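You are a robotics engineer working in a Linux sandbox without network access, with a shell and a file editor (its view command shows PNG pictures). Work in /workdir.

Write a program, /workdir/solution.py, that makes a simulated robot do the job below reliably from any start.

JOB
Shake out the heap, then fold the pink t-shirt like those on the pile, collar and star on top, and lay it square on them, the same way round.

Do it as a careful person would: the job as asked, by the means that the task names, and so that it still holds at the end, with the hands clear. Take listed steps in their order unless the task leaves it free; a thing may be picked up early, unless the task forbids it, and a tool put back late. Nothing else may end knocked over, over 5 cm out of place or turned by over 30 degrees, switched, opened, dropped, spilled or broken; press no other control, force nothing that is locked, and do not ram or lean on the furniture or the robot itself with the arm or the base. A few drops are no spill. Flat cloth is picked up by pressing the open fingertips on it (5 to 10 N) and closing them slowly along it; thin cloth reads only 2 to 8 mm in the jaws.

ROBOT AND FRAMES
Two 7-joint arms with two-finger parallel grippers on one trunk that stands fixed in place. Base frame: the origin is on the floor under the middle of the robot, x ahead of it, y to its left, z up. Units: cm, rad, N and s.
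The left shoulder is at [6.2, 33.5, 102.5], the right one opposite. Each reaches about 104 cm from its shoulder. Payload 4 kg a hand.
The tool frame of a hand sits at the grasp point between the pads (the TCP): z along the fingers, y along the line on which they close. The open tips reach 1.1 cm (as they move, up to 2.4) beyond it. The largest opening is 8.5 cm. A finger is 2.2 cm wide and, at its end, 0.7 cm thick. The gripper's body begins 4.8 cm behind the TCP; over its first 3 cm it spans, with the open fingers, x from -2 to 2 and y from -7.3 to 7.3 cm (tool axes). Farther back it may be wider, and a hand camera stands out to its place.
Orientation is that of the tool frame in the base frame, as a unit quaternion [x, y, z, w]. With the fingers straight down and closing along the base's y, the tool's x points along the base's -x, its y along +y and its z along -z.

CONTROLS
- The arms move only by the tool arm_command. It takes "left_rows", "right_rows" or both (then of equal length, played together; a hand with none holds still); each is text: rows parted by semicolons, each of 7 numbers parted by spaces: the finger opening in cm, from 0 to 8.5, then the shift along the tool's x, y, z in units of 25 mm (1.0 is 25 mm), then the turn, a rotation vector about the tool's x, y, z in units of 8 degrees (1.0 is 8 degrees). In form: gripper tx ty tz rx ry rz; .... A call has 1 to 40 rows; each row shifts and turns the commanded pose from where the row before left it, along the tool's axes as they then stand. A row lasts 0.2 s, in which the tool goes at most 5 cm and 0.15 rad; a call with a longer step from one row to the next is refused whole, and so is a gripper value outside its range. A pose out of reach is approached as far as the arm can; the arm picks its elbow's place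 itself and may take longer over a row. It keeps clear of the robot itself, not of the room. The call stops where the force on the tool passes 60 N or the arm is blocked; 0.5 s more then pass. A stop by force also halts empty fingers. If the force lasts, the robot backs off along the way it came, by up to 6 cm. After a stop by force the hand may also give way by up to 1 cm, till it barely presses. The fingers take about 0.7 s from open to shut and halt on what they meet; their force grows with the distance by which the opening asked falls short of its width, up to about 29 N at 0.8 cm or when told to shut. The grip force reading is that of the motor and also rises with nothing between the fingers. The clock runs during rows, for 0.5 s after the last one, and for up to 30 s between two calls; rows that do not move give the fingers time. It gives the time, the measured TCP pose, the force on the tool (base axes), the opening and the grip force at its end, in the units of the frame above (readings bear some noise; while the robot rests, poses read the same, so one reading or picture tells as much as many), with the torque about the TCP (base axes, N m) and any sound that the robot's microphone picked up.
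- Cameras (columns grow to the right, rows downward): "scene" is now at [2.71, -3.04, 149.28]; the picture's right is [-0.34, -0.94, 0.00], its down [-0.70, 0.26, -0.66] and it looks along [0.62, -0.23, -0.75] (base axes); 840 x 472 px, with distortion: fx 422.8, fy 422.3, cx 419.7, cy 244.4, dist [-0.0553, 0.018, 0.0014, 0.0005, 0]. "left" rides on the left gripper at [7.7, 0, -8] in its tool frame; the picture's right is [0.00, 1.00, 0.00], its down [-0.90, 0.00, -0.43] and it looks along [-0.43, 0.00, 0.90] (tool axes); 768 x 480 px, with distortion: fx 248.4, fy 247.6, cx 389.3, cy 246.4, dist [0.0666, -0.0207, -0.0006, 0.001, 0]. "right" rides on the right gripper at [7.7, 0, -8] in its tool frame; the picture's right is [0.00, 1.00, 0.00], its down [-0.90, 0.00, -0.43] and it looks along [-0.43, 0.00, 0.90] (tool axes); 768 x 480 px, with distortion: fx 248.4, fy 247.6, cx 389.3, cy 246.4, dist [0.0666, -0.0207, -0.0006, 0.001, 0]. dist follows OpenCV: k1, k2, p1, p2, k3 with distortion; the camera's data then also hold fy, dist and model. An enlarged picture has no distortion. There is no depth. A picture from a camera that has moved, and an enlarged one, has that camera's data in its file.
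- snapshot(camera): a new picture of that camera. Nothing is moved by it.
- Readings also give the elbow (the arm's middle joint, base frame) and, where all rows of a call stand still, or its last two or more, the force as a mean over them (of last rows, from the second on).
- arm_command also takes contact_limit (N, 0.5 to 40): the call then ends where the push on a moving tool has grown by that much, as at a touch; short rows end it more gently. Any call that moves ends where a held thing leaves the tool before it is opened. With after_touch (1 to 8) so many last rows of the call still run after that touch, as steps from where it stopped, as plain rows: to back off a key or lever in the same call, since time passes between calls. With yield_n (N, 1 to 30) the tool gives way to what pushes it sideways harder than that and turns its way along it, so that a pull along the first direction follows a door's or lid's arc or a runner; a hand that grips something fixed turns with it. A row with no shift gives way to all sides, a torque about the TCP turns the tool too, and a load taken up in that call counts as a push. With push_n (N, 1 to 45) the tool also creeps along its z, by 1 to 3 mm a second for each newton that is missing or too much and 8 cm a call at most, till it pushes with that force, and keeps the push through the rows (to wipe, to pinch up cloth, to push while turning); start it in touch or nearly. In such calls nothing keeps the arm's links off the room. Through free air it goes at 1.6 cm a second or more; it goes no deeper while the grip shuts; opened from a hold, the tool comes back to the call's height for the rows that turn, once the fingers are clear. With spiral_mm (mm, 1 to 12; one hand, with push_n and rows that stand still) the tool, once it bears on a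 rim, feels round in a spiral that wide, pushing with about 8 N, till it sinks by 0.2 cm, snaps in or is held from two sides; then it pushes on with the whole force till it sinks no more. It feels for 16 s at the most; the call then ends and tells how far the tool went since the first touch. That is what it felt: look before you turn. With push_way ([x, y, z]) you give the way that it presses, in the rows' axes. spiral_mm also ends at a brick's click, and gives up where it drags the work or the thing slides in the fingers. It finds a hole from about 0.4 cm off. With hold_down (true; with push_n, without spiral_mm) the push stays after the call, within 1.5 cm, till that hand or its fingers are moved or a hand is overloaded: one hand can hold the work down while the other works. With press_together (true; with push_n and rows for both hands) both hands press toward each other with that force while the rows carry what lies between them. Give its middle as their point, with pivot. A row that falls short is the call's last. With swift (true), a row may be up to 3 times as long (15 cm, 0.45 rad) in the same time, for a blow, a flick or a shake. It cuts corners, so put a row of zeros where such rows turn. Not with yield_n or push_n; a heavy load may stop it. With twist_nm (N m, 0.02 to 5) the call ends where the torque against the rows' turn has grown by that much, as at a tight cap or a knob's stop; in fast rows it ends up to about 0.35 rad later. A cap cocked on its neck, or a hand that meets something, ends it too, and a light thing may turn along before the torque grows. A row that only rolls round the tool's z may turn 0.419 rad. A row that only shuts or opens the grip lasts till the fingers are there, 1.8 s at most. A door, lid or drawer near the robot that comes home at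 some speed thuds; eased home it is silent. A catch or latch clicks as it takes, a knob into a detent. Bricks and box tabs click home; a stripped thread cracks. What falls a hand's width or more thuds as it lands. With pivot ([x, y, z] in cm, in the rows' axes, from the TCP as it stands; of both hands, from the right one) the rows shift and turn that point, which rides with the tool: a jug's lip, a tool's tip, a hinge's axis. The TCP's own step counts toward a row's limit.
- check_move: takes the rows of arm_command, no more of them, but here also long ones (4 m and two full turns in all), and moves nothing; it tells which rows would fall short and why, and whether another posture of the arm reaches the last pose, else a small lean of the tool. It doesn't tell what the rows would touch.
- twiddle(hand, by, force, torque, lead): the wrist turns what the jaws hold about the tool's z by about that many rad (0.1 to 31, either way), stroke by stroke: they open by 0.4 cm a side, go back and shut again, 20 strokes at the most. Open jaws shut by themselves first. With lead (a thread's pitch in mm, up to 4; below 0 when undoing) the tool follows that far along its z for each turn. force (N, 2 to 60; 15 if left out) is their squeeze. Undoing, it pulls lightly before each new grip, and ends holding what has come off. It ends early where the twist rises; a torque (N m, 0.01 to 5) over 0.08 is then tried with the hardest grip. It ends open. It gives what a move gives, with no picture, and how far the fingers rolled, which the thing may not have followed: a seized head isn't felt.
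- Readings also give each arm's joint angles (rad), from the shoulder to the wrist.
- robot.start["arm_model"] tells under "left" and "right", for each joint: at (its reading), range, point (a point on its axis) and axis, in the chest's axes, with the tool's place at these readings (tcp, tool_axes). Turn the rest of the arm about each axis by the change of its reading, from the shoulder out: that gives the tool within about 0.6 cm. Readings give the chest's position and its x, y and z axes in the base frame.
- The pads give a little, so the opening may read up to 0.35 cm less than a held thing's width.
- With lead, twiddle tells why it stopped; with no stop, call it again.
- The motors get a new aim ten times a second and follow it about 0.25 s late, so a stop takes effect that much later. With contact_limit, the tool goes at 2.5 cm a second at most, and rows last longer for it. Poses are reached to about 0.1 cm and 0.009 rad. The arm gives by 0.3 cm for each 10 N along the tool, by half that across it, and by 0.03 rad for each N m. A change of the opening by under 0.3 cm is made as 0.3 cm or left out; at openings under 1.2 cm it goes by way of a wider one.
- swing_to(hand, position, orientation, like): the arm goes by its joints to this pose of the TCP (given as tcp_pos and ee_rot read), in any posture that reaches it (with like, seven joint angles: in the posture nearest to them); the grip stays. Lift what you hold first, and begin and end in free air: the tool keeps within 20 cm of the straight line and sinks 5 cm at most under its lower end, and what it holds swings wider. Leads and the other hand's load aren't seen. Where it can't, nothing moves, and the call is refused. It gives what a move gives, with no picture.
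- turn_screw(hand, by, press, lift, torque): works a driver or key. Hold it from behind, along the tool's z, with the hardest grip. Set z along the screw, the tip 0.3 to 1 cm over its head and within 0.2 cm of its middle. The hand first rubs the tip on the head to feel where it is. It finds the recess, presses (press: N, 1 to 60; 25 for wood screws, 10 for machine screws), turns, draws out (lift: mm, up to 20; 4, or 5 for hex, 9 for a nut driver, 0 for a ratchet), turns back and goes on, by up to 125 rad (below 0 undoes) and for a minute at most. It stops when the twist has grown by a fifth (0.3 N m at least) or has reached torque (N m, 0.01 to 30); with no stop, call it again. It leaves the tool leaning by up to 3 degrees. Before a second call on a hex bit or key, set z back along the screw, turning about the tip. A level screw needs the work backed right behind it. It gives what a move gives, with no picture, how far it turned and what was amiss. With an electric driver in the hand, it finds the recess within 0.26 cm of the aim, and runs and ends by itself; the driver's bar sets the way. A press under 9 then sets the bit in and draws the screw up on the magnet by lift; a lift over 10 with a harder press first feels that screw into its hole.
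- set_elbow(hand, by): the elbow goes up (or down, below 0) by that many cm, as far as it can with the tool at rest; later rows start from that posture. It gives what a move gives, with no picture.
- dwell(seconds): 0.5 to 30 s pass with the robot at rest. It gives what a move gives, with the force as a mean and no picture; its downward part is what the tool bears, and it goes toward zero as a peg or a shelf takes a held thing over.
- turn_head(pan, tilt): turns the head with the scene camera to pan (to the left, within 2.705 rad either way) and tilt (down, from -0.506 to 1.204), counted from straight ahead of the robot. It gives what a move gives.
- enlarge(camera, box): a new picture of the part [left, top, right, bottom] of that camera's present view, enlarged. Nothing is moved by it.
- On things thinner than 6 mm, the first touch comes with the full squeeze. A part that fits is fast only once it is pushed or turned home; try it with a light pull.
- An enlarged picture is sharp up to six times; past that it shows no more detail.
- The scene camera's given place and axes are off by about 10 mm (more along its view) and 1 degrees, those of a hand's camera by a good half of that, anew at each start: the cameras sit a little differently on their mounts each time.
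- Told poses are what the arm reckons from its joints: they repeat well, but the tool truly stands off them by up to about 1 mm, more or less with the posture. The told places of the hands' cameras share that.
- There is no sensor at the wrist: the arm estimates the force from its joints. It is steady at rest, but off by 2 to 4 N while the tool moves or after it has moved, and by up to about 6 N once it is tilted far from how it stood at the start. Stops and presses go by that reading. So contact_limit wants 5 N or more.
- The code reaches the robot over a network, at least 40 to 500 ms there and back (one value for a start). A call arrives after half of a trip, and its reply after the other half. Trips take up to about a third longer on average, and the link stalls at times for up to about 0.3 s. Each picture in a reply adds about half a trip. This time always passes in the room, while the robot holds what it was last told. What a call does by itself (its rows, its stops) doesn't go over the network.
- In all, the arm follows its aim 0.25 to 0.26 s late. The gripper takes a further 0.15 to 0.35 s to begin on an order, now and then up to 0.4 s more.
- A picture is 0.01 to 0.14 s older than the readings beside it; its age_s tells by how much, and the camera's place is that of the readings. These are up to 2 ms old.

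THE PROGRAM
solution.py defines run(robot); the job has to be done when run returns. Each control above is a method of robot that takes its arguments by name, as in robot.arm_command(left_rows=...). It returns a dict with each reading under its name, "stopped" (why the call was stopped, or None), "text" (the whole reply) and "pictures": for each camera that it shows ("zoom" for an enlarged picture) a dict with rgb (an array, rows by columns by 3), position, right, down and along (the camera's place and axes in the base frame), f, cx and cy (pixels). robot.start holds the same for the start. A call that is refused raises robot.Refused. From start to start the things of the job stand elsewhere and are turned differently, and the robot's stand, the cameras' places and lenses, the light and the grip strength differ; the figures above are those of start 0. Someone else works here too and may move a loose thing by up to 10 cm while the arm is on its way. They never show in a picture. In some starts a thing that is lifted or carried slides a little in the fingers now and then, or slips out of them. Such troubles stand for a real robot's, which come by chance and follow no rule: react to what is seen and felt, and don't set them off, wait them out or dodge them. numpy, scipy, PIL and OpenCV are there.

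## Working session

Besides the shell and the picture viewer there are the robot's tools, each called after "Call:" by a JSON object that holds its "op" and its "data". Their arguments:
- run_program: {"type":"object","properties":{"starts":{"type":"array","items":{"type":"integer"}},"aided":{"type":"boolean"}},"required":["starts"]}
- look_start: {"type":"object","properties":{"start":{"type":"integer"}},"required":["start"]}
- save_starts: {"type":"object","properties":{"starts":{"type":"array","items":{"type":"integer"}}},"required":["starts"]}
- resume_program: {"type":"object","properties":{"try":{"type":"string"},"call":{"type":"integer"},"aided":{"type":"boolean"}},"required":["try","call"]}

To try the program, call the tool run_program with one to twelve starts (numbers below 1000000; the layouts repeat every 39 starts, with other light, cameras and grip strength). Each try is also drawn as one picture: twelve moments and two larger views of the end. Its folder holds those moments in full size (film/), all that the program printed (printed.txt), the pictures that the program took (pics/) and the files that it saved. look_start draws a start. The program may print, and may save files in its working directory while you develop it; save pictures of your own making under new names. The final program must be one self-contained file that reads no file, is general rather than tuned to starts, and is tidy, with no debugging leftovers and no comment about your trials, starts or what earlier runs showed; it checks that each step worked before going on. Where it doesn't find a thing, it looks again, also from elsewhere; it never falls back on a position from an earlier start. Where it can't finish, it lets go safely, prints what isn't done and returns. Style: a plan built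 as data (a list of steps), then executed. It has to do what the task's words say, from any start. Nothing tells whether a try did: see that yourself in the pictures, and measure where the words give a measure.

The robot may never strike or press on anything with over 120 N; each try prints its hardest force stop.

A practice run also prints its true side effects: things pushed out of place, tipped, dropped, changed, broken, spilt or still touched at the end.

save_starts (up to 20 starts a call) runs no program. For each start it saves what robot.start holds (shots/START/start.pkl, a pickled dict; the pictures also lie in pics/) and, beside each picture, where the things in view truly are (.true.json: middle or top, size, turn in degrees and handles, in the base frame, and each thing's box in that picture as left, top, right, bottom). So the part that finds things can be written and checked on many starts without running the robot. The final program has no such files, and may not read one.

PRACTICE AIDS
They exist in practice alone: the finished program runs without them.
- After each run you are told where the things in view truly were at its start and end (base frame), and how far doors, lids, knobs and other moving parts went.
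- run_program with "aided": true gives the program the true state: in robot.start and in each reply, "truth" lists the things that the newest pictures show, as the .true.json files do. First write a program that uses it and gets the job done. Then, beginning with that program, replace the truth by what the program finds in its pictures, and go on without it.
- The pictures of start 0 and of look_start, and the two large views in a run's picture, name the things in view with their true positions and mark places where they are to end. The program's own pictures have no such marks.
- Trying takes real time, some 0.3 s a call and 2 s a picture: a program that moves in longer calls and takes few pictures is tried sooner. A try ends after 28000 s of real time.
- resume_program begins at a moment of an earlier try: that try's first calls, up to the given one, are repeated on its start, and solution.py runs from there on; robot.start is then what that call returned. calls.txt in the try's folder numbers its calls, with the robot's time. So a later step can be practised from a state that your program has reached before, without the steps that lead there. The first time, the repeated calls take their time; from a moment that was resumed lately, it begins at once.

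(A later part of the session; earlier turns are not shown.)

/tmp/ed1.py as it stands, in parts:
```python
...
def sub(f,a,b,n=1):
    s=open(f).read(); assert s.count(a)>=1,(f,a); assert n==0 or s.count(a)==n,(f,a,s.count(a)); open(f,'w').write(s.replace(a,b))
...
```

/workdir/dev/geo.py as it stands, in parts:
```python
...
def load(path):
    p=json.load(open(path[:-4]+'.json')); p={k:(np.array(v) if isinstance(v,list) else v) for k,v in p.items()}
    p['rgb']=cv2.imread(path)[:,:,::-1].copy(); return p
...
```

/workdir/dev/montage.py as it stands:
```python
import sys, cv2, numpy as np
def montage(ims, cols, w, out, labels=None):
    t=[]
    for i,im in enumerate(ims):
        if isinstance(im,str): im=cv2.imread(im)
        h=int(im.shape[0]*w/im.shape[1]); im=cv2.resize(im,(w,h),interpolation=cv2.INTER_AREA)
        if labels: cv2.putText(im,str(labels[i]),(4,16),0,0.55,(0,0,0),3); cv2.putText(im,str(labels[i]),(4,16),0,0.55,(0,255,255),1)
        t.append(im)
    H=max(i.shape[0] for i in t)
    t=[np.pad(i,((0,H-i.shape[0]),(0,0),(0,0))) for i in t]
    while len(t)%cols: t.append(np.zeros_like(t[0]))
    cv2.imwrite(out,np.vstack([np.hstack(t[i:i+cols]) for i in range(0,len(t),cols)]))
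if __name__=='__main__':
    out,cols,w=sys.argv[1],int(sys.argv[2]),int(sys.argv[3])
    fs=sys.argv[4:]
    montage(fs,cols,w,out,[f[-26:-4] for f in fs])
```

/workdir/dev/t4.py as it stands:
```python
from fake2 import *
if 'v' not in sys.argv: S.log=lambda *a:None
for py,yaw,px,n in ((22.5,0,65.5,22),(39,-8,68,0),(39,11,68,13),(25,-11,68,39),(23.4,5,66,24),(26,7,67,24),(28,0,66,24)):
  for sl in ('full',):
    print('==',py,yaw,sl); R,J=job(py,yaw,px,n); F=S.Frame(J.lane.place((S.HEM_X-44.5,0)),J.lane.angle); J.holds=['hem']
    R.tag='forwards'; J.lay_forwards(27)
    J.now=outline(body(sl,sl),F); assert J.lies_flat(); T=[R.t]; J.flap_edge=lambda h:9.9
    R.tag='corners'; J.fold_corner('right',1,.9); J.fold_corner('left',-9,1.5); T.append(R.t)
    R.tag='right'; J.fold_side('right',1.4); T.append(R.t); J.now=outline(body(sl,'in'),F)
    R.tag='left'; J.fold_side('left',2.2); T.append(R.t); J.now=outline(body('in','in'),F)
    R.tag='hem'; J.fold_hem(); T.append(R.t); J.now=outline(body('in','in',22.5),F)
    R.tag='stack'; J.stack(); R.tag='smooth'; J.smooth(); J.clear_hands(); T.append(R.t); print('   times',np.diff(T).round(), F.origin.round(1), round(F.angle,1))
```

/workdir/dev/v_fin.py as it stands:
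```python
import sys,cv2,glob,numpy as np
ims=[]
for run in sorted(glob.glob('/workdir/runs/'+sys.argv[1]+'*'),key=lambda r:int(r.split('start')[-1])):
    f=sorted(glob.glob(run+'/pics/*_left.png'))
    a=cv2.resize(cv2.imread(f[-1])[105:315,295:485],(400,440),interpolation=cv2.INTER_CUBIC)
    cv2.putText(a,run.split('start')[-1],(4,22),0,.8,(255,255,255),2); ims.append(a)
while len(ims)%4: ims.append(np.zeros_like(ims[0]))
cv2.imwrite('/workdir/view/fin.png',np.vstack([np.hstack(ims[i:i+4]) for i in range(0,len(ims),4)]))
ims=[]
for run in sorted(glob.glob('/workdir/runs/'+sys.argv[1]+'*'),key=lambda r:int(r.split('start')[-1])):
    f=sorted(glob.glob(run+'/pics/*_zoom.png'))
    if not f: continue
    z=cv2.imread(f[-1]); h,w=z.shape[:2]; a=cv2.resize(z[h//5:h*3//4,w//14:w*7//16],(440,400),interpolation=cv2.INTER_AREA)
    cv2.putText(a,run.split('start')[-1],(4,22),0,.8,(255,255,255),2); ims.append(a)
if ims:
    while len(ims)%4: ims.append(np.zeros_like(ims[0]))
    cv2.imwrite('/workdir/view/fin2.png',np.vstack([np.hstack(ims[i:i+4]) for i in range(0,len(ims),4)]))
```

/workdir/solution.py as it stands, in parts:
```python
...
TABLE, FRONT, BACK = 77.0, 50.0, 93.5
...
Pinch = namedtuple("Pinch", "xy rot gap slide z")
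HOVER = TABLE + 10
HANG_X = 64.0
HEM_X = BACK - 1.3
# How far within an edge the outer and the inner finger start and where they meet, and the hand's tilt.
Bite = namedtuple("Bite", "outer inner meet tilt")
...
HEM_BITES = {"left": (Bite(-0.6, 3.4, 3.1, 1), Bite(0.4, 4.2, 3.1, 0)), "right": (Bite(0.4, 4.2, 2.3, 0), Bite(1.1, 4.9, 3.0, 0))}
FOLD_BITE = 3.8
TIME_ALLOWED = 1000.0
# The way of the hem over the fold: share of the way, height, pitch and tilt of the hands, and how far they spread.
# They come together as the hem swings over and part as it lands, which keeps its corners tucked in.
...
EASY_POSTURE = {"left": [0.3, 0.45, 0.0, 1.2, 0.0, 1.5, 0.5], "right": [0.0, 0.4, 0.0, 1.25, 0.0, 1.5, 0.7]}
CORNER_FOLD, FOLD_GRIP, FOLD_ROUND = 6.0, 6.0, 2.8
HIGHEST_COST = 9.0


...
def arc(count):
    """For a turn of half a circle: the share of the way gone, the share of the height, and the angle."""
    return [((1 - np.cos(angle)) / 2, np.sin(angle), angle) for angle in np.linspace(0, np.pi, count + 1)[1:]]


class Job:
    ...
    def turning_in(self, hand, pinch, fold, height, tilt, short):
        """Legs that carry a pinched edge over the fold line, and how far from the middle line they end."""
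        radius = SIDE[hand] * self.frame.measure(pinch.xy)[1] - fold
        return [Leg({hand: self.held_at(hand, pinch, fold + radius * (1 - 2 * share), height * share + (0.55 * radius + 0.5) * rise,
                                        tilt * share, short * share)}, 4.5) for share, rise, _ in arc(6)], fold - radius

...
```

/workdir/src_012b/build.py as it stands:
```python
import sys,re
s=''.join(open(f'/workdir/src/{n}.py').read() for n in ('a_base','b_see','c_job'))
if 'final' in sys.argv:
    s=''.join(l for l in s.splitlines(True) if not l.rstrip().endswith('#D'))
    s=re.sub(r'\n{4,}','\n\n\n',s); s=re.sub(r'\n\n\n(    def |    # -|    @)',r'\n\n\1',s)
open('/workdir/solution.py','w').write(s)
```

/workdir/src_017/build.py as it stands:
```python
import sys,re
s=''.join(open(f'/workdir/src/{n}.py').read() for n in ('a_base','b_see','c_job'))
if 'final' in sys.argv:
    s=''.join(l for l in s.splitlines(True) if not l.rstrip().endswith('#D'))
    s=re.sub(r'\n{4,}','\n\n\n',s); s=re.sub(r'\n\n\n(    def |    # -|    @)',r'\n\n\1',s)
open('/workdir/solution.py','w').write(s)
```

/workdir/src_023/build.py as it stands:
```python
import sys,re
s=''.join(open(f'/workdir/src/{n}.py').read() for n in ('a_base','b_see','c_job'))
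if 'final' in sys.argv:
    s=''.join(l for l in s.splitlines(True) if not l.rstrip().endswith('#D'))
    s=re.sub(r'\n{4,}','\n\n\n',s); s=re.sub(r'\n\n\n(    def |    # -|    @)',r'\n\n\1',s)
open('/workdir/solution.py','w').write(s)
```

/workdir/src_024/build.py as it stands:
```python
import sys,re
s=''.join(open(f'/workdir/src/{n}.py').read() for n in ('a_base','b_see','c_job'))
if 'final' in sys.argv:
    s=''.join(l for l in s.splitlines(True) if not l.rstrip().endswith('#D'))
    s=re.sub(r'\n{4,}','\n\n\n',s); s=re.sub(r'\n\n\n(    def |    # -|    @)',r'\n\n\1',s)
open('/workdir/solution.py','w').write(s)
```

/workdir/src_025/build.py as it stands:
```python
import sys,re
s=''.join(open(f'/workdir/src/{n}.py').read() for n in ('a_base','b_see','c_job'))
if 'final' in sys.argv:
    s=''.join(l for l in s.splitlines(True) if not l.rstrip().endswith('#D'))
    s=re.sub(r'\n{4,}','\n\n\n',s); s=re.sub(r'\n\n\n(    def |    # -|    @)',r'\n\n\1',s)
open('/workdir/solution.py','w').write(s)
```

```bash
cd /workdir; cat > /tmp/e13.py <<'E'
exec(open('/tmp/ed1.py').read())
sub(C,'''    """For a turn of half a circle: the share of the way gone, the share of the height, and the angle."""
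    return [((1 - np.cos(angle)) / 2, np.sin(angle), angle) for''','''    """For a turn of half a circle: the share of the way gone, and the share of the height."""
    return [((1 - np.cos(angle)) / 2, np.sin(angle)) for''')
sub(C,'for share, rise, _ in arc(6)','for share, rise in arc(6)')
sub(C,'''FOLD_BITE = 3.8
TIME_ALLOWED = 1000.0
''','''CORNER_FOLD = 6.0  # how far from the middle line the hem's corners are turned in
FOLD_GRIP, FOLD_BITE = 6.0, 3.8  # how far from the middle line and from the fold the folded shirt is held
FOLD_ROUND = 2.8  # the length of cloth that the fold takes up
''')
sub(C,'''CORNER_FOLD, FOLD_GRIP, FOLD_ROUND = 6.0, 6.0, 2.8
HIGHEST_COST = 9.0
''','''HIGHEST_COST = 9.0  # of a pair of pinches that is still tried
TIME_ALLOWED = 1000.0  # seconds after which the shirt is not spread anew
''')
sub(C,'''HOVER = TABLE + 10
HANG_X = 64.0
HEM_X = BACK - 1.3
''','''HOVER = TABLE + 10
HANG_X, HEM_X = 64.0, BACK - 1.3  # where the shirt is held up, and where its hem is to lie
''')
E
python /tmp/e13.py; python src/build.py final; cd dev; python t4.py | grep -v room | cut -c1-150 | tail -4; cd ..; rm -rf src_026; cp -r src src_026; cp solution.py src_026/final.py; md5sum solution.py
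```

```text
== 26 7 full
   times [17. 13. 11. 19. 42.] [46.7 -9.1] 4.6
== 28 0 full
   times [17. 13. 11. 19. 42.] [47.7 -5.5] 0.0
a012e8db79cdc4e2f62f5ebbd965546b  solution.py
```

Call:
{"op": "run_program", "data": {"starts": [107,108,109,110,111,112,113,114,115,116,117,118]}}

```text
start 107: the program ran to its end; ended at 325 s after 113 calls; force stops 0; side effects: none; picture: runs/026_start107/film.png
truly, at the start (base frame, cm): pink t-shirt middle [62.9, -27.6, 79.8], its own corners (two of the hem, then the upper outer ends) [[65.1, -33.8, 77.2], [70.5, -26.4, 77.2], [71.0, -22.3, 77.1], [58.8, -35.9, 77.1]], the middle of its top edge [58.9, -18.2, 77.2], 20% lying open; folded pink t-shirt middle [66.7, 31.7, 80.1], turned -90.0 degrees
truly, at the end (base frame, cm): pink t-shirt middle [64.6, 32.0, 82.4], its own corners (two of the hem, then the upper outer ends) [[74.4, 34.8, 81.9], [70.0, 23.2, 83.0], [68.4, 33.2, 82.5], [67.5, 29.6, 81.8]], the middle of its top edge [76.4, 33.4, 81.3], 28% lying open; folded pink t-shirt middle [66.6, 31.7, 80.1], turned -90.0 degrees; folded pink t-shirt middle [66.5, 31.9, 78.0], turned -93.0 degrees; dust extractor switch middle [73.1, -54.2, 79.9], turned to -18.0 degrees (shut -18.0, open 18.0); make-up mirror middle [88.2, 40.5, 99.5], turned -90.0 degrees; green towel middle [66.1, -66.0, 79.7], its own corners [[68.4, -59.3, 77.3], [55.0, -66.3, 77.3], [56.0, -64.8, 81.3], [81.4, -66.7, 80.4]], 23% lying open; worn gel swatch middle [84.2, -40.6, 84.7], turned -90.0 degrees
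truly, parts that move: dust extractor switch turns from -18 (shut) to 18 (open) degrees: -18 at the start, -18 to -18 on the way, -18 at the end; dust extractor drawer slides from 0 (shut) to 160 (open) mm: -0 at the start, -0 to -0 on the way, 0 at the end; make-up mirror switch turns from -18 (shut) to 18 (open) degrees: -18 at the start, -18 to -18 on the way, -18 at the end; nail cupboard right door turns from 0 (shut) to 100 (open) degrees: 0 at the start, 0 to 0 on the way, 0 at the end; nail drill switch slides from 0 (shut) to 12 (open) mm: -0 at the start, -0 to -0 on the way, -0 at the end

start 108: the program ran to its end; ended at 354 s after 123 calls; force stops 0; side effects: none; picture: runs/026_start108/film.png
truly, at the start (base frame, cm): pink t-shirt middle [61.4, -27.5, 79.7], its own corners (two of the hem, then the upper outer ends) [[60.9, -28.5, 77.1], [65.7, -25.1, 77.1], [69.0, -22.9, 77.2], [53.7, -32.6, 77.1]], the middle of its top edge [72.1, -27.8, 77.3], 24% lying open; green towel middle [66.1, -65.9, 79.7], its own corners [[68.4, -59.2, 77.3], [55.0, -66.3, 77.3], [56.1, -64.7, 81.3], [81.4, -66.7, 80.5]], 23% lying open
truly, at the end (base frame, cm): pink t-shirt middle [64.1, 32.8, 82.5], its own corners (two of the hem, then the upper outer ends) [[73.6, 35.9, 81.6], [72.5, 29.8, 82.0], [65.2, 36.2, 83.5], [67.7, 40.5, 82.4]], the middle of its top edge [75.9, 32.8, 81.3], 27% lying open; folded pink t-shirt middle [65.0, 32.5, 80.1], turned -89.0 degrees; folded pink t-shirt middle [64.8, 32.8, 78.0], turned -92.0 degrees; dust extractor switch middle [73.1, -54.0, 79.9], turned to -18.0 degrees (shut -18.0, open 18.0); make-up mirror middle [88.2, 40.5, 99.5], turned -90.0 degrees; green towel middle [66.1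, -65.9, 79.7], its own corners [[68.4, -59.2, 77.3], [55.0, -66.3, 77.3], [56.1, -64.7, 81.3], [81.4, -66.7, 80.5]], 23% lying open; worn gel swatch middle [84.2, -40.5, 84.7], turned -90.0 degrees
truly, parts that move: dust extractor switch turns from -18 (shut) to 18 (open) degrees: -18 at the start, -18 to -18 on the way, -18 at the end; dust extractor drawer slides from 0 (shut) to 160 (open) mm: -0 at the start, -0 to -0 on the way, -0 at the end; make-up mirror switch turns from -18 (shut) to 18 (open) degrees: -18 at the start, -18 to -18 on the way, -18 at the end; nail cupboard right door turns from 0 (shut) to 100 (open) degrees: 0 at the start, 0 to 0 on the way, 0 at the end; nail drill switch slides from 0 (shut) to 12 (open) mm: -0 at the start, -0 to -0 on the way, -0 at the end
Setback: a hand has no cloth in it

start 109: the program ran to its end; ended at 373 s after 116 calls; force stops 0; side effects: none; picture: runs/026_start109/film.png
truly, at the start (base frame, cm): pink t-shirt middle [62.4, -25.5, 79.8], its own corners (two of the hem, then the upper outer ends) [[60.0, -19.4, 77.2], [54.8, -27.0, 77.2], [54.5, -31.0, 77.1], [66.3, -17.0, 77.1]], the middle of its top edge [66.8, -34.7, 77.2], 20% lying open; dust extractor switch middle [73.1, -54.0, 79.9], turned to -18.0 degrees (shut -18.0, open 18.0); green towel middle [66.1, -66.0, 79.7], its own corners [[68.4, -59.3, 77.3], [55.0, -66.3, 77.3], [56.0, -64.8, 81.3], [81.4, -66.7, 80.4]], 23% lying open; worn gel swatch middle [84.2, -40.5, 84.7], turned -90.0 degrees; dust extractor drawer middle [81.1, -40.5, 78.9], slid to -0.0 (shut 0.0, open 16.0); dust filter middle [82.2, -40.5, 79.8], turned -90.0 degrees; dust extractor middle [84.2, -43.5, 80.7], turned -90.0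 degrees
truly, at the end (base frame, cm): pink t-shirt middle [66.0, 34.9, 82.3], its own corners (two of the hem, then the upper outer ends) [[76.0, 40.1, 81.9], [74.5, 29.3, 81.9], [72.4, 35.7, 83.2], [66.2, 30.9, 82.0]], the middle of its top edge [78.1, 35.6, 81.3], 29% lying open; folded pink t-shirt middle [67.0, 34.5, 80.1], turned -92.0 degrees; folded pink t-shirt middle [66.9, 34.6, 78.0], turned -94.0 degrees; dust extractor switch middle [73.1, -54.0, 79.9], turned to -18.0 degrees (shut -18.0, open 18.0); make-up mirror middle [88.2, 40.5, 99.5], turned -90.0 degrees; green towel middle [66.1, -66.0, 79.7], its own corners [[68.4, -59.3, 77.3], [55.0, -66.3, 77.3], [56.0, -64.8, 81.3], [81.4, -66.7, 80.4]], 23% lying open; worn gel swatch middle [84.2, -40.5, 84.7], turned -90.0 degrees
truly, parts that move: dust extractor switch turns from -18 (shut) to 18 (open) degrees: -18 at the start, -18 to -18 on the way, -18 at the end; dust extractor drawer slides from 0 (shut) to 160 (open) mm: -0 at the start, -0 to -0 on the way, -0 at the end; make-up mirror switch turns from -18 (shut) to 18 (open) degrees: -18 at the start, -18 to -18 on the way, -18 at the end; nail cupboard right door turns from 0 (shut) to 100 (open) degrees: 0 at the start, 0 to 0 on the way, 0 at the end

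start 110: the program ran to its end; ended at 301 s after 111 calls; force stops 0; side effects: none; picture: runs/026_start110/film.png
truly, at the start (base frame, cm): pink t-shirt middle [61.9, -25.8, 79.8], its own corners (two of the hem, then the upper outer ends) [[56.6, -22.0, 77.2], [56.4, -31.2, 77.2], [58.3, -34.7, 77.1], [60.5, -16.6, 77.1]], the middle of its top edge [70.6, -31.2, 77.2], 20% lying open; dust extractor switch middle [73.1, -54.0, 79.9], turned to -18.0 degrees (shut -18.0, open 18.0); green towel middle [66.1, -66.0, 79.7], its own corners [[68.4, -59.3, 77.3], [55.0, -66.3, 77.3], [56.0, -64.8, 81.3], [81.4, -66.7, 80.4]], 23% lying open; worn gel swatch middle [84.2, -40.5, 84.7], turned -90.0 degrees; dust extractor drawer middle [81.1, -40.5, 78.9], slid to -0.0 (shut 0.0, open 16.0); dust filter middle [82.2, -40.5, 79.8], turned -90.0 degrees; dust extractor middle [84.2, -43.5, 80.7], turned -90.0 degrees
truly, at the end (base frame, cm): pink t-shirt middle [66.7, 29.3, 82.4], its own corners (two of the hem, then the upper outer ends) [[74.0, 33.2, 82.3], [75.5, 27.3, 81.9], [74.1, 28.6, 82.3], [67.4, 30.7, 81.7]], the middle of its top edge [77.3, 31.1, 81.3], 29% lying open; folded pink t-shirt middle [67.7, 29.3, 80.1], turned -80.0 degrees; folded pink t-shirt middle [67.6, 30.3, 78.0], turned -83.0 degrees; dust extractor switch middle [73.1, -54.0, 79.9], turned to -18.0 degrees (shut -18.0, open 18.0); make-up mirror middle [88.2, 40.5, 99.5], turned -90.0 degrees; green towel middle [66.1, -66.0, 79.7], its own corners [[68.4, -59.3, 77.3], [55.0, -66.3, 77.3], [56.0, -64.8, 81.3], [81.4, -66.7, 80.4]], 23% lying open; worn gel swatch middle [84.2, -40.5, 84.7], turned -90.0 degrees
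truly, parts that move: dust extractor switch turns from -18 (shut) to 18 (open) degrees: -18 at the start, -18 to -18 on the way, -18 at the end; dust extractor drawer slides from 0 (shut) to 160 (open) mm: -0 at the start, -0 to -0 on the way, -0 at the end; make-up mirror switch turns from -18 (shut) to 18 (open) degrees: -18 at the start, -18 to -18 on the way, -18 at the end; nail cupboard right door turns from 0 (shut) to 100 (open) degrees: 0 at the start, 0 to 0 on the way, 0 at the end
Setback: a hand has no cloth in it

start 111: the program ran to its end; ended at 284 s after 98 calls; force stops 0; side effects: none; picture: runs/026_start111/film.png
truly, at the start (base frame, cm): pink t-shirt middle [63.1, -25.5, 79.8], its own corners (two of the hem, then the upper outer ends) [[65.0, -19.2, 77.2], [56.3, -22.0, 77.2], [53.5, -25.0, 77.1], [71.4, -21.2, 77.1]], the middle of its top edge [60.9, -35.4, 77.2], 20% lying open; dust extractor switch middle [73.1, -54.0, 79.9], turned to -18.0 degrees (shut -18.0, open 18.0); green towel middle [66.1, -65.9, 79.7], its own corners [[68.4, -59.2, 77.3], [55.0, -66.3, 77.3], [56.1, -64.7, 81.3], [81.4, -66.7, 80.4]], 23% lying open; folded pink t-shirt middle [67.3, 32.7, 80.1], turned -93.0 degrees
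truly, at the end (base frame, cm): pink t-shirt middle [65.8, 33.4, 82.5], its own corners (two of the hem, then the upper outer ends) [[75.7, 37.7, 81.9], [73.2, 28.4, 82.0], [68.8, 33.9, 81.7], [68.8, 39.8, 82.6]], the middle of its top edge [77.1, 34.5, 81.3], 28% lying open; folded pink t-shirt middle [67.3, 32.7, 80.1], turned -93.0 degrees; folded pink t-shirt middle [67.2, 32.8, 78.0], turned -95.0 degrees; dust extractor switch middle [73.1, -54.0, 79.9], turned to -18.0 degrees (shut -18.0, open 18.0); make-up mirror middle [88.2, 40.5, 99.5], turned -90.0 degrees; green towel middle [66.1, -65.9, 79.7], its own corners [[68.4, -59.2, 77.3], [55.0, -66.3, 77.3], [56.1, -64.7, 81.3], [81.4, -66.7, 80.4]], 23% lying open; worn gel swatch middle [84.2, -40.5, 84.7], turned -90.0 degrees
truly, parts that move: dust extractor switch turns from -18 (shut) to 18 (open) degrees: -18 at the start, -18 to -18 on the way, -18 at the end; dust extractor drawer slides from 0 (shut) to 160 (open) mm: -0 at the start, -0 to -0 on the way, -0 at the end; make-up mirror switch turns from -18 (shut) to 18 (open) degrees: -18 at the start, -18 to -18 on the way, -18 at the end; nail cupboard right door turns from 0 (shut) to 100 (open) degrees: 0 at the start, 0 to 0 on the way, 0 at the end
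Setback: a hand has no cloth in it

start 112: the program ran to its end; ended at 370 s after 136 calls; force stops 0; side effects: none; picture: runs/026_start112/film.png
truly, at the start (base frame, cm): pink t-shirt middle [62.9, -27.6, 79.8], its own corners (two of the hem, then the upper outer ends) [[64.8, -33.9, 77.2], [70.5, -26.7, 77.2], [71.2, -22.7, 77.1], [58.3, -35.7, 77.1]], the middle of its top edge [59.3, -18.0, 77.2], 20% lying open
truly, at the end (base frame, cm): pink t-shirt middle [66.4, 32.7, 82.4], its own corners (two of the hem, then the upper outer ends) [[73.9, 35.7, 81.8], [74.2, 29.7, 82.2], [70.6, 30.6, 82.2], [71.7, 35.7, 82.7]], the middle of its top edge [78.5, 34.3, 81.3], 29% lying open; folded pink t-shirt middle [67.0, 32.7, 80.1], turned -81.0 degrees; folded pink t-shirt middle [67.0, 33.6, 78.0], turned -84.0 degrees; dust extractor switch middle [73.1, -54.0, 79.9], turned to -18.0 degrees (shut -18.0, open 18.0); make-up mirror middle [88.2, 40.5, 99.5], turned -90.0 degrees; green towel middle [66.1, -66.0, 79.7], its own corners [[68.4, -59.3, 77.3], [55.0, -66.3, 77.3], [56.0, -64.8, 81.3], [81.4, -66.7, 80.4]], 23% lying open; worn gel swatch middle [84.2, -40.5, 84.7], turned -90.0 degrees
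truly, parts that move: dust extractor switch turns from -18 (shut) to 18 (open) degrees: -18 at the start, -18 to -18 on the way, -18 at the end; dust extractor drawer slides from 0 (shut) to 160 (open) mm: -0 at the start, -0 to -0 on the way, -0 at the end; make-up mirror switch turns from -18 (shut) to 18 (open) degrees: -18 at the start, -18 to -18 on the way, -18 at the end; nail cupboard right door turns from 0 (shut) to 100 (open) degrees: 0 at the start, 0 to 0 on the way, 0 at the end; nail drill switch slides from 0 (shut) to 12 (open) mm: -0 at the start, -0 to -0 on the way, -0 at the end

start 113: the program ran to its end; ended at 271 s after 101 calls; force stops 0; side effects: none; picture: runs/026_start113/film.png
truly, at the start (base frame, cm): pink t-shirt middle [63.1, -25.5, 79.8], its own corners (two of the hem, then the upper outer ends) [[64.5, -19.1, 77.2], [56.0, -22.5, 77.2], [53.4, -25.6, 77.1], [71.0, -20.7, 77.1]], the middle of its top edge [61.4, -35.6, 77.2], 20% lying open
truly, at the end (base frame, cm): pink t-shirt middle [67.4, 26.6, 82.3], its own corners (two of the hem, then the upper outer ends) [[74.9, 33.0, 81.7], [76.1, 21.8, 81.7], [75.3, 25.9, 83.0], [68.0, 28.2, 81.6]], the middle of its top edge [79.5, 29.3, 80.7], 31% lying open; folded pink t-shirt middle [67.8, 26.5, 80.1], turned -84.0 degrees; folded pink t-shirt middle [67.8, 27.2, 78.0], turned -86.0 degrees; dust extractor switch middle [73.1, -54.0, 79.9], turned to -18.0 degrees (shut -18.0, open 18.0); make-up mirror middle [88.2, 40.5, 99.5], turned -90.0 degrees; green towel middle [66.1, -66.0, 79.7], its own corners [[68.4, -59.3, 77.3], [55.0, -66.3, 77.3], [56.0, -64.8, 81.3], [81.4, -66.7, 80.4]], 23% lying open; worn gel swatch middle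 [84.2, -40.5, 84.7], turned -90.0 degrees
truly, parts that move: dust extractor switch turns from -18 (shut) to 18 (open) degrees: -18 at the start, -18 to -18 on the way, -18 at the end; dust extractor drawer slides from 0 (shut) to 160 (open) mm: -0 at the start, -0 to -0 on the way, -0 at the end; make-up mirror switch turns from -18 (shut) to 18 (open) degrees: -18 at the start, -18 to -18 on the way, -18 at the end; nail cupboard right door turns from 0 (shut) to 100 (open) degrees: 0 at the start, 0 to 0 on the way, 0 at the end

start 114: the program ran to its end; ended at 277 s after 101 calls; force stops 0; side effects: none; picture: runs/026_start114/film.png
truly, at the start (base frame, cm): pink t-shirt middle [63.7, -27.0, 79.8], its own corners (two of the hem, then the upper outer ends) [[69.9, -29.2, 77.2], [67.5, -20.3, 77.2], [64.7, -17.4, 77.1], [67.6, -35.4, 77.1]], the middle of its top edge [53.9, -24.2, 77.2], 20% lying open; dust extractor switch middle [73.1, -54.0, 79.9], turned to -18.0 degrees (shut -18.0, open 18.0); green towel middle [66.1, -65.9, 79.7], its own corners [[68.4, -59.2, 77.3], [55.0, -66.3, 77.3], [56.1, -64.7, 81.3], [81.4, -66.7, 80.4]], 23% lying open
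truly, at the end (base frame, cm): pink t-shirt middle [64.1, 35.8, 82.4], its own corners (two of the hem, then the upper outer ends) [[74.1, 36.4, 81.7], [73.7, 31.7, 82.0], [62.1, 36.8, 82.1], [70.2, 36.6, 82.8]], the middle of its top edge [75.9, 34.6, 81.3], 27% lying open; folded pink t-shirt middle [67.3, 35.2, 80.1], turned -97.0 degrees; folded pink t-shirt middle [67.2, 35.0, 78.0], turned -100.0 degrees; dust extractor switch middle [73.1, -54.0, 79.9], turned to -18.0 degrees (shut -18.0, open 18.0); make-up mirror middle [88.2, 40.5, 99.5], turned -90.0 degrees; green towel middle [66.1, -65.9, 79.7], its own corners [[68.4, -59.2, 77.3], [55.0, -66.3, 77.3], [56.1, -64.7, 81.3], [81.4, -66.7, 80.4]], 23% lying open; worn gel swatch middle [84.2, -40.5, 84.7], turned -90.0 degrees
truly, parts that move: dust extractor switch turns from -18 (shut) to 18 (open) degrees: -18 at the start, -18 to -18 on the way, -18 at the end; dust extractor drawer slides from 0 (shut) to 160 (open) mm: -0 at the start, -0 to -0 on the way, -0 at the end; make-up mirror switch turns from -18 (shut) to 18 (open) degrees: -18 at the start, -18 to -18 on the way, -18 at the end; nail cupboard right door turns from 0 (shut) to 100 (open) degrees: 0 at the start, 0 to 0 on the way, 0 at the end

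start 115: the program ran to its end; ended at 286 s after 98 calls; force stops 0; side effects: none; picture: runs/026_start115/film.png
truly, at the start (base frame, cm): pink t-shirt middle [61.0, -26.9, 79.7], its own corners (two of the hem, then the upper outer ends) [[60.2, -27.5, 77.1], [66.0, -26.6, 77.1], [69.9, -26.1, 77.2], [51.9, -28.0, 77.1]], the middle of its top edge [70.5, -31.8, 77.3], 24% lying open; dust extractor switch middle [73.1, -54.0, 79.9], turned to -18.0 degrees (shut -18.0, open 18.0); green towel middle [66.1, -66.0, 79.7], its own corners [[68.4, -59.3, 77.3], [55.0, -66.3, 77.3], [56.0, -64.8, 81.3], [81.4, -66.7, 80.5]], 23% lying open; worn gel swatch middle [84.2, -40.5, 84.7], turned -90.0 degrees; dust extractor drawer middle [81.1, -40.5, 78.9], slid to -0.0 (shut 0.0, open 16.0); dust filter middle [82.2, -40.5, 79.8], turned -90.0 degrees; dust extractor middle [84.2, -43.5, 80.7], turned -90.0 degrees; folded pink t-shirt middle [66.7, 35.0, 80.1], turned -89.0 degrees
truly, at the end (base frame, cm): pink t-shirt middle [65.5, 35.3, 82.5], its own corners (two of the hem, then the upper outer ends) [[73.6, 37.0, 81.9], [73.4, 30.5, 81.5], [69.3, 40.6, 83.1], [70.8, 38.3, 82.2]], the middle of its top edge [77.8, 35.4, 81.3], 27% lying open; folded pink t-shirt middle [66.7, 35.0, 80.1], turned -89.0 degrees; folded pink t-shirt middle [66.5, 35.3, 78.0], turned -91.0 degrees; dust extractor switch middle [73.1, -54.0, 79.9], turned to -18.0 degrees (shut -18.0, open 18.0); make-up mirror middle [88.2, 40.5, 99.5], turned -90.0 degrees; green towel middle [66.1, -66.0, 79.7], its own corners [[68.4, -59.3, 77.3], [55.0, -66.3, 77.3], [56.0, -64.8, 81.3], [81.4, -66.7, 80.5]], 23% lying open; worn gel swatch middle [84.2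, -40.5, 84.7], turned -90.0 degrees
truly, parts that move: dust extractor switch turns from -18 (shut) to 18 (open) degrees: -18 at the start, -18 to -18 on the way, -18 at the end; dust extractor drawer slides from 0 (shut) to 160 (open) mm: -0 at the start, -0 to -0 on the way, -0 at the end; make-up mirror switch turns from -18 (shut) to 18 (open) degrees: -18 at the start, -18 to -18 on the way, -18 at the end; nail cupboard right door turns from 0 (shut) to 100 (open) degrees: 0 at the start, 0 to 0 on the way, 0 at the end; wax heater dial turns from 0 (shut) to 180 (open) degrees: 0 at the start, 0 to 0 on the way, 0 at the end
Setback: a hand has no cloth in it

start 116: the program ran to its end; ended at 234 s after 95 calls; force stops 0; side effects: none; picture: runs/026_start116/film.png
truly, at the start (base frame, cm): pink t-shirt middle [61.0, -26.1, 79.7], its own corners (two of the hem, then the upper outer ends) [[60.0, -26.3, 77.1], [65.6, -28.0, 77.1], [69.4, -29.3, 77.2], [52.3, -23.3, 77.1]], the middle of its top edge [67.5, -34.7, 77.3], 25% lying open; green towel middle [66.1, -66.0, 79.7], its own corners [[68.4, -59.3, 77.3], [55.0, -66.3, 77.3], [56.0, -64.8, 81.3], [81.4, -66.7, 80.5]], 23% lying open; dust extractor switch middle [73.1, -54.0, 79.9], turned to -18.0 degrees (shut -18.0, open 18.0); blank swatch middle [60.2, -88.5, 77.7], turned -90.0 degrees; nail drill switch middle [85.4, -71.5, 87.0], slid to -0.0 (shut 0.0, open 1.2); worn gel swatch middle [84.2, -40.5, 84.7], turned -90.0 degrees; nail drill middle [87.0, -71.5, 87.8], turned -90.0 degrees; folded pink t-shirt middle [66.2, 25.8, 80.1], turned -95.0 degrees; gel pot middle [71.2, -87.5, 78.4], turned -90.0 degrees; dust extractor drawer middle [81.1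, -40.5, 78.9], slid to -0.0 (shut 0.0, open 16.0); dust extractor middle [84.2, -43.5, 80.7], turned -90.0 degrees
truly, at the end (base frame, cm): pink t-shirt middle [64.9, 26.3, 82.4], its own corners (two of the hem, then the upper outer ends) [[73.5, 29.4, 82.0], [71.9, 20.3, 82.4], [67.9, 29.9, 82.6], [69.7, 25.5, 81.7]], the middle of its top edge [76.9, 26.1, 81.3], 28% lying open; folded pink t-shirt middle [66.2, 25.8, 80.1], turned -95.0 degrees; folded pink t-shirt middle [66.1, 25.7, 78.0], turned -97.0 degrees; dust extractor switch middle [73.1, -54.0, 79.9], turned to -18.0 degrees (shut -18.0, open 18.0); make-up mirror middle [88.2, 40.5, 99.5], turned -90.0 degrees; green towel middle [66.1, -66.0, 79.7], its own corners [[68.4, -59.3, 77.3], [55.0, -66.3, 77.3], [56.0, -64.8, 81.3], [81.4, -66.7, 80.5]], 23% lying open; worn gel swatch middle [84.2, -40.5, 84.7], turned -90.0 degrees
truly, parts that move: dust extractor switch turns from -18 (shut) to 18 (open) degrees: -18 at the start, -18 to -18 on the way, -18 at the end; nail drill switch slides from 0 (shut) to 12 (open) mm: -0 at the start, -0 to -0 on the way, -0 at the end; dust extractor drawer slides from 0 (shut) to 160 (open) mm: -0 at the start, -0 to -0 on the way, -0 at the end; make-up mirror switch turns from -18 (shut) to 18 (open) degrees: -18 at the start, -18 to -18 on the way, -18 at the end; nail cupboard right door turns from 0 (shut) to 100 (open) degrees: 0 at the start, 0 to 0 on the way, 0 at the end

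start 117: the program ran to its end; ended at 593 s after 232 calls; force stops 0; side effects: none; picture: runs/026_start117/film.png
truly, at the start (base frame, cm): pink t-shirt middle [61.0, -26.8, 79.7], its own corners (two of the hem, then the upper outer ends) [[60.2, -27.5, 77.1], [66.0, -26.7, 77.1], [70.0, -26.3, 77.2], [51.9, -27.9, 77.1]], the middle of its top edge [70.4, -31.9, 77.3], 24% lying open; green towel middle [66.1, -66.0, 79.7], its own corners [[68.4, -59.3, 77.3], [55.0, -66.3, 77.3], [56.0, -64.8, 81.3], [81.4, -66.7, 80.5]], 23% lying open; dust extractor switch middle [73.1, -54.0, 79.9], turned to -18.0 degrees (shut -18.0, open 18.0); blank swatch middle [60.2, -88.5, 77.7], turned -90.0 degrees; nail drill switch middle [85.4, -71.5, 87.0], slid to -0.0 (shut 0.0, open 1.2); folded pink t-shirt middle [65.6, 36.5, 80.1], turned -87.0 degrees; gel pot middle [71.2, -87.5, 78.4], turned -90.0 degrees
truly, at the end (base frame, cm): pink t-shirt middle [64.5, 36.9, 82.4], its own corners (two of the hem, then the upper outer ends) [[72.5, 45.3, 81.3], [71.9, 32.5, 82.4], [67.7, 37.8, 83.0], [70.1, 37.2, 82.2]], the middle of its top edge [75.5, 37.5, 81.3], 30% lying open; folded pink t-shirt middle [65.6, 36.5, 80.1], turned -87.0 degrees; folded pink t-shirt middle [65.5, 36.9, 78.0], turned -90.0 degrees; dust extractor switch middle [73.1, -54.7, 79.9], turned to -18.0 degrees (shut -18.0, open 18.0); make-up mirror middle [88.2, 40.5, 99.5], turned -90.0 degrees; green towel middle [66.1, -66.0, 79.7], its own corners [[68.4, -59.3, 77.3], [55.0, -66.3, 77.3], [56.0, -64.8, 81.3], [81.4, -66.7, 80.5]], 23% lying open; worn gel swatch middle [84.2, -41.1, 84.7], turned -89.0 degrees
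truly, parts that move: dust extractor switch turns from -18 (shut) to 18 (open) degrees: -18 at the start, -18 to -18 on the way, -18 at the end; nail drill switch slides from 0 (shut) to 12 (open) mm: -0 at the start, -0 to -0 on the way, -0 at the end; dust extractor drawer slides from 0 (shut) to 160 (open) mm: -0 at the start, -0 to 0.6 on the way, 0.6 at the end; make-up mirror switch turns from -18 (shut) to 18 (open) degrees: -18 at the start, -18 to -18 on the way, -18 at the end; nail cupboard right door turns from 0 (shut) to 100 (open) degrees: 0 at the start, 0 to 0 on the way, 0 at the end; wax heater dial turns from 0 (shut) to 180 (open) degrees: 0 at the start, 0 to 0 on the way, 0 at the end; nail cupboard left door turns from 0 (shut) to 100 (open) degrees: 0 at the start, 0 to 0 on the way, 0 at the end
Setback: the shirt does not lie neatly on the pile
Setback: a hand has no cloth in it

start 118: the program ran to its end; ended at 343 s after 118 calls; force stops 0; side effects: none; picture: runs/026_start118/film.png
truly, at the start (base frame, cm): pink t-shirt middle [61.3, -27.5, 79.7], its own corners (two of the hem, then the upper outer ends) [[60.8, -28.5, 77.1], [65.7, -25.2, 77.1], [69.1, -23.0, 77.2], [53.6, -32.5, 77.1]], the middle of its top edge [72.0, -27.9, 77.3], 24% lying open; green towel middle [66.1, -65.9, 79.7], its own corners [[68.4, -59.2, 77.3], [55.0, -66.3, 77.3], [56.1, -64.7, 81.3], [81.4, -66.7, 80.5]], 23% lying open; dust extractor switch middle [73.1, -54.0, 79.9], turned to -18.0 degrees (shut -18.0, open 18.0); worn gel swatch middle [84.2, -40.5, 84.7], turned -90.0 degrees; dust extractor drawer middle [81.1, -40.5, 78.9], slid to -0.0 (shut 0.0, open 16.0); dust filter middle [82.2, -40.5, 79.8],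 turned -90.0 degrees
truly, at the end (base frame, cm): pink t-shirt middle [64.5, 32.4, 82.4], its own corners (two of the hem, then the upper outer ends) [[73.8, 36.3, 81.6], [73.0, 26.7, 81.7], [71.4, 32.1, 81.6], [68.3, 35.8, 82.3]], the middle of its top edge [76.3, 31.9, 81.3], 28% lying open; folded pink t-shirt middle [66.4, 32.1, 80.1], turned -94.0 degrees; folded pink t-shirt middle [66.2, 32.1, 78.0], turned -96.0 degrees; dust extractor switch middle [73.1, -54.0, 79.9], turned to -18.0 degrees (shut -18.0, open 18.0); green towel middle [66.1, -65.9, 79.7], its own corners [[68.4, -59.2, 77.3], [55.0, -66.3, 77.3], [56.1, -64.7, 81.3], [81.4, -66.7, 80.5]], 23% lying open; make-up mirror middle [88.2, 40.5, 99.5], turned -90.0 degrees; worn gel swatch middle [84.2, -40.5, 84.7], turned -90.0 degrees
truly, parts that move: dust extractor switch turns from -18 (shut) to 18 (open) degrees: -18 at the start, -18 to -18 on the way, -18 at the end; dust extractor drawer slides from 0 (shut) to 160 (open) mm: -0 at the start, -0 to -0 on the way, -0 at the end; make-up mirror switch turns from -18 (shut) to 18 (open) degrees: -18 at the start, -18 to -18 on the way, -18 at the end; nail cupboard right door turns from 0 (shut) to 100 (open) degrees: 0 at the start, 0 to 0 on the way, 0 at the end
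Setback: a hand has no cloth in it
```

```bash
cd /workdir; cat > dev/offl.py <<'E'
"""Measures of a final-build run from its saved pictures."""
import sys,glob,re,json,cv2,numpy as np
sys.path[:0]=['/workdir/dev','/workdir']
import solution as S, data2
from scipy import ndimage
def pics(run,cam):
    return sorted(glob.glob(f'{run}/pics/*_{cam}.png'))
def left(run):
    F=pics(run,'left'); P=[data2.load(f) for f in F]
    return F,P
if __name__=='__main__':
    run=sys.argv[1]; F,P=left(run); print([f[-12:-9] for f in F]); print([np.round(p['position']).tolist() for p in P[:8]])
E
python dev/offl.py runs/026_start117; cat dev/data2.py; cat runs/026_start117/calls.txt | head -30
```

```text
['000', '002', '008', '011', '014', '018', '022', '029', '036', '046', '056', '066', '075', '084', '093', '101', '105', '109', '119', '122', '124', '126', '134', '136', '138', '143', '145', '150', '152', '154', '156', '159', '161', '163', '165', '167', '169', '171', '173', '175', '178', '180', '182', '184', '186', '191', '199', '207', '214', '221', '224', '228', '231', '238', '242', '244', '246', '253', '255', '257', '261', '264', '268', '270']
[[47.0, 2.0, 114.0], [47.0, 2.0, 114.0], [57.0, 15.0, 117.0], [61.0, 18.0, 119.0], [61.0, 35.0, 119.0], [61.0, -3.0, 120.0], [61.0, -5.0, 127.0], [61.0, -5.0, 127.0]]
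import re,glob,os,json,sys,numpy as np,cv2
sys.path.insert(0,'/workdir/dev'); sys.path.insert(0,'/workdir')
from geo import load,topview,project
from montage import montage
from cal import fixed
def entries(run):
    pics=sorted(f for f in glob.glob(run+'/pics/*.png') if not os.path.basename(f).startswith('000'))
    out=[];i=0;T=None;before=[];err=np.zeros(6);step=''
    for ln in open(run+'/log.txt'):
        ln=ln.rstrip()
        if not ln: continue
        m=re.match(r'  T (\d+) (\w+) (\[\[.*?\]\]) (\[.*?\]) (\S+) (\S+)',ln)
        if m: T=dict(C=np.array(json.loads(m[3])),N=np.array(json.loads(m[4])),open=float(m[5]),top=float(m[6])); continue
        m=re.match(r'  P (\d+) (\w+) (\w+)',ln)
        if m:
            out.append(dict(call=int(m[1]),kind=m[2],cam=m[3],file=pics[i],after=[],before=before,err=err,step=step,**(T or {}))); i+=1; T=None; before=out[-1]['after']
        else:
            if ln.startswith('mount') and not err.any(): err=np.array(json.loads(ln[6:ln.index(']')+1]))
            if ln.startswith('STEP'): step=ln[5:]
            if out: out[-1]['after'].append(ln)
    return out
def surveys(run):
    E=entries(run); out=[]
    for i,e in enumerate(E):
        if any(a.startswith('SURVEY') for a in e['after']):
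            s=E[i-1] if e['cam']=='scene' else e; s['log']=e['after']; out.append(s)
    return out
def pic(e): 
    p=load(e['file']); return fixed(p,e['err']) if e['cam']=='left' and e['kind']=='snapshot' else p
def marked(e,z=77.5,s=5,box=(42,98,-42,22)):
    im=topview(pic(e),z,*box,s=s,grid=False); c=lambda q:(int((box[3]-q[1])*s),int((box[1]-q[0])*s))
    if 'C' in e:
        for k,q in enumerate(list(e['C'])+[e['N']]): cv2.circle(im,c(q),3,[(255,0,0),(255,0,0),(0,255,0),(0,255,0),(0,255,255)][k],-1 if q[2]>77.45 else 1)
    for a in e.get('log',[]):
        if a.startswith('PINCH'):
            for v in eval(a[6:]).values(): cv2.drawMarker(im,c(v[0]),(0,0,0),1,9,2)
    return im
def label(e): return f"{e['call']} "+' '.join(a.split()[0] for a in e.get('log',[]) if a.split()[0] in('HEM','TOP','PAIR','SINGLE','TROUBLE'))
def story(runs,out,cols=8,w=230,pick=lambda e:True):
    ims=[];lab=[]
    for run in runs:
        S=[e for e in surveys(run) if pick(e)]
        for e in S: ims.append(marked(e)); lab.append(run.split('start')[-1]+':'+label(e))
        while len(ims)%cols: ims.append(np.zeros_like(ims[0])); lab.append('')
    montage(ims,cols,w,out,lab)
1 1.3 s turn_head
2 1.4 s snapshot
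3 1.5 s snapshot
4 11.7 s swing_to
5 18.1 s swing_to
6 18.3 s snapshot
7 18.4 s snapshot
8 20.5 s arm_command
9 20.6 s snapshot
10 20.8 s snapshot
11 23.0 s arm_command
12 23.1 s snapshot
13 23.2 s snapshot
14 25.7 s arm_command
15 25.8 s snapshot
16 25.9 s snapshot
17 28.5 s arm_command
18 28.6 s snapshot
19 33.3 s arm_command
20 37.7 s arm_command
21 37.8 s snapshot
22 44.1 s arm_command
23 44.2 s snapshot
24 48.8 s arm_command
25 53.6 s arm_command
26 53.7 s snapshot
27 60.4 s arm_command
28 60.5 s snapshot
29 64.9 s arm_command
30 67.5 s arm_command
```

```bash
cd /workdir; python dev/v_fin.py 026
```

```text
(no output)
```

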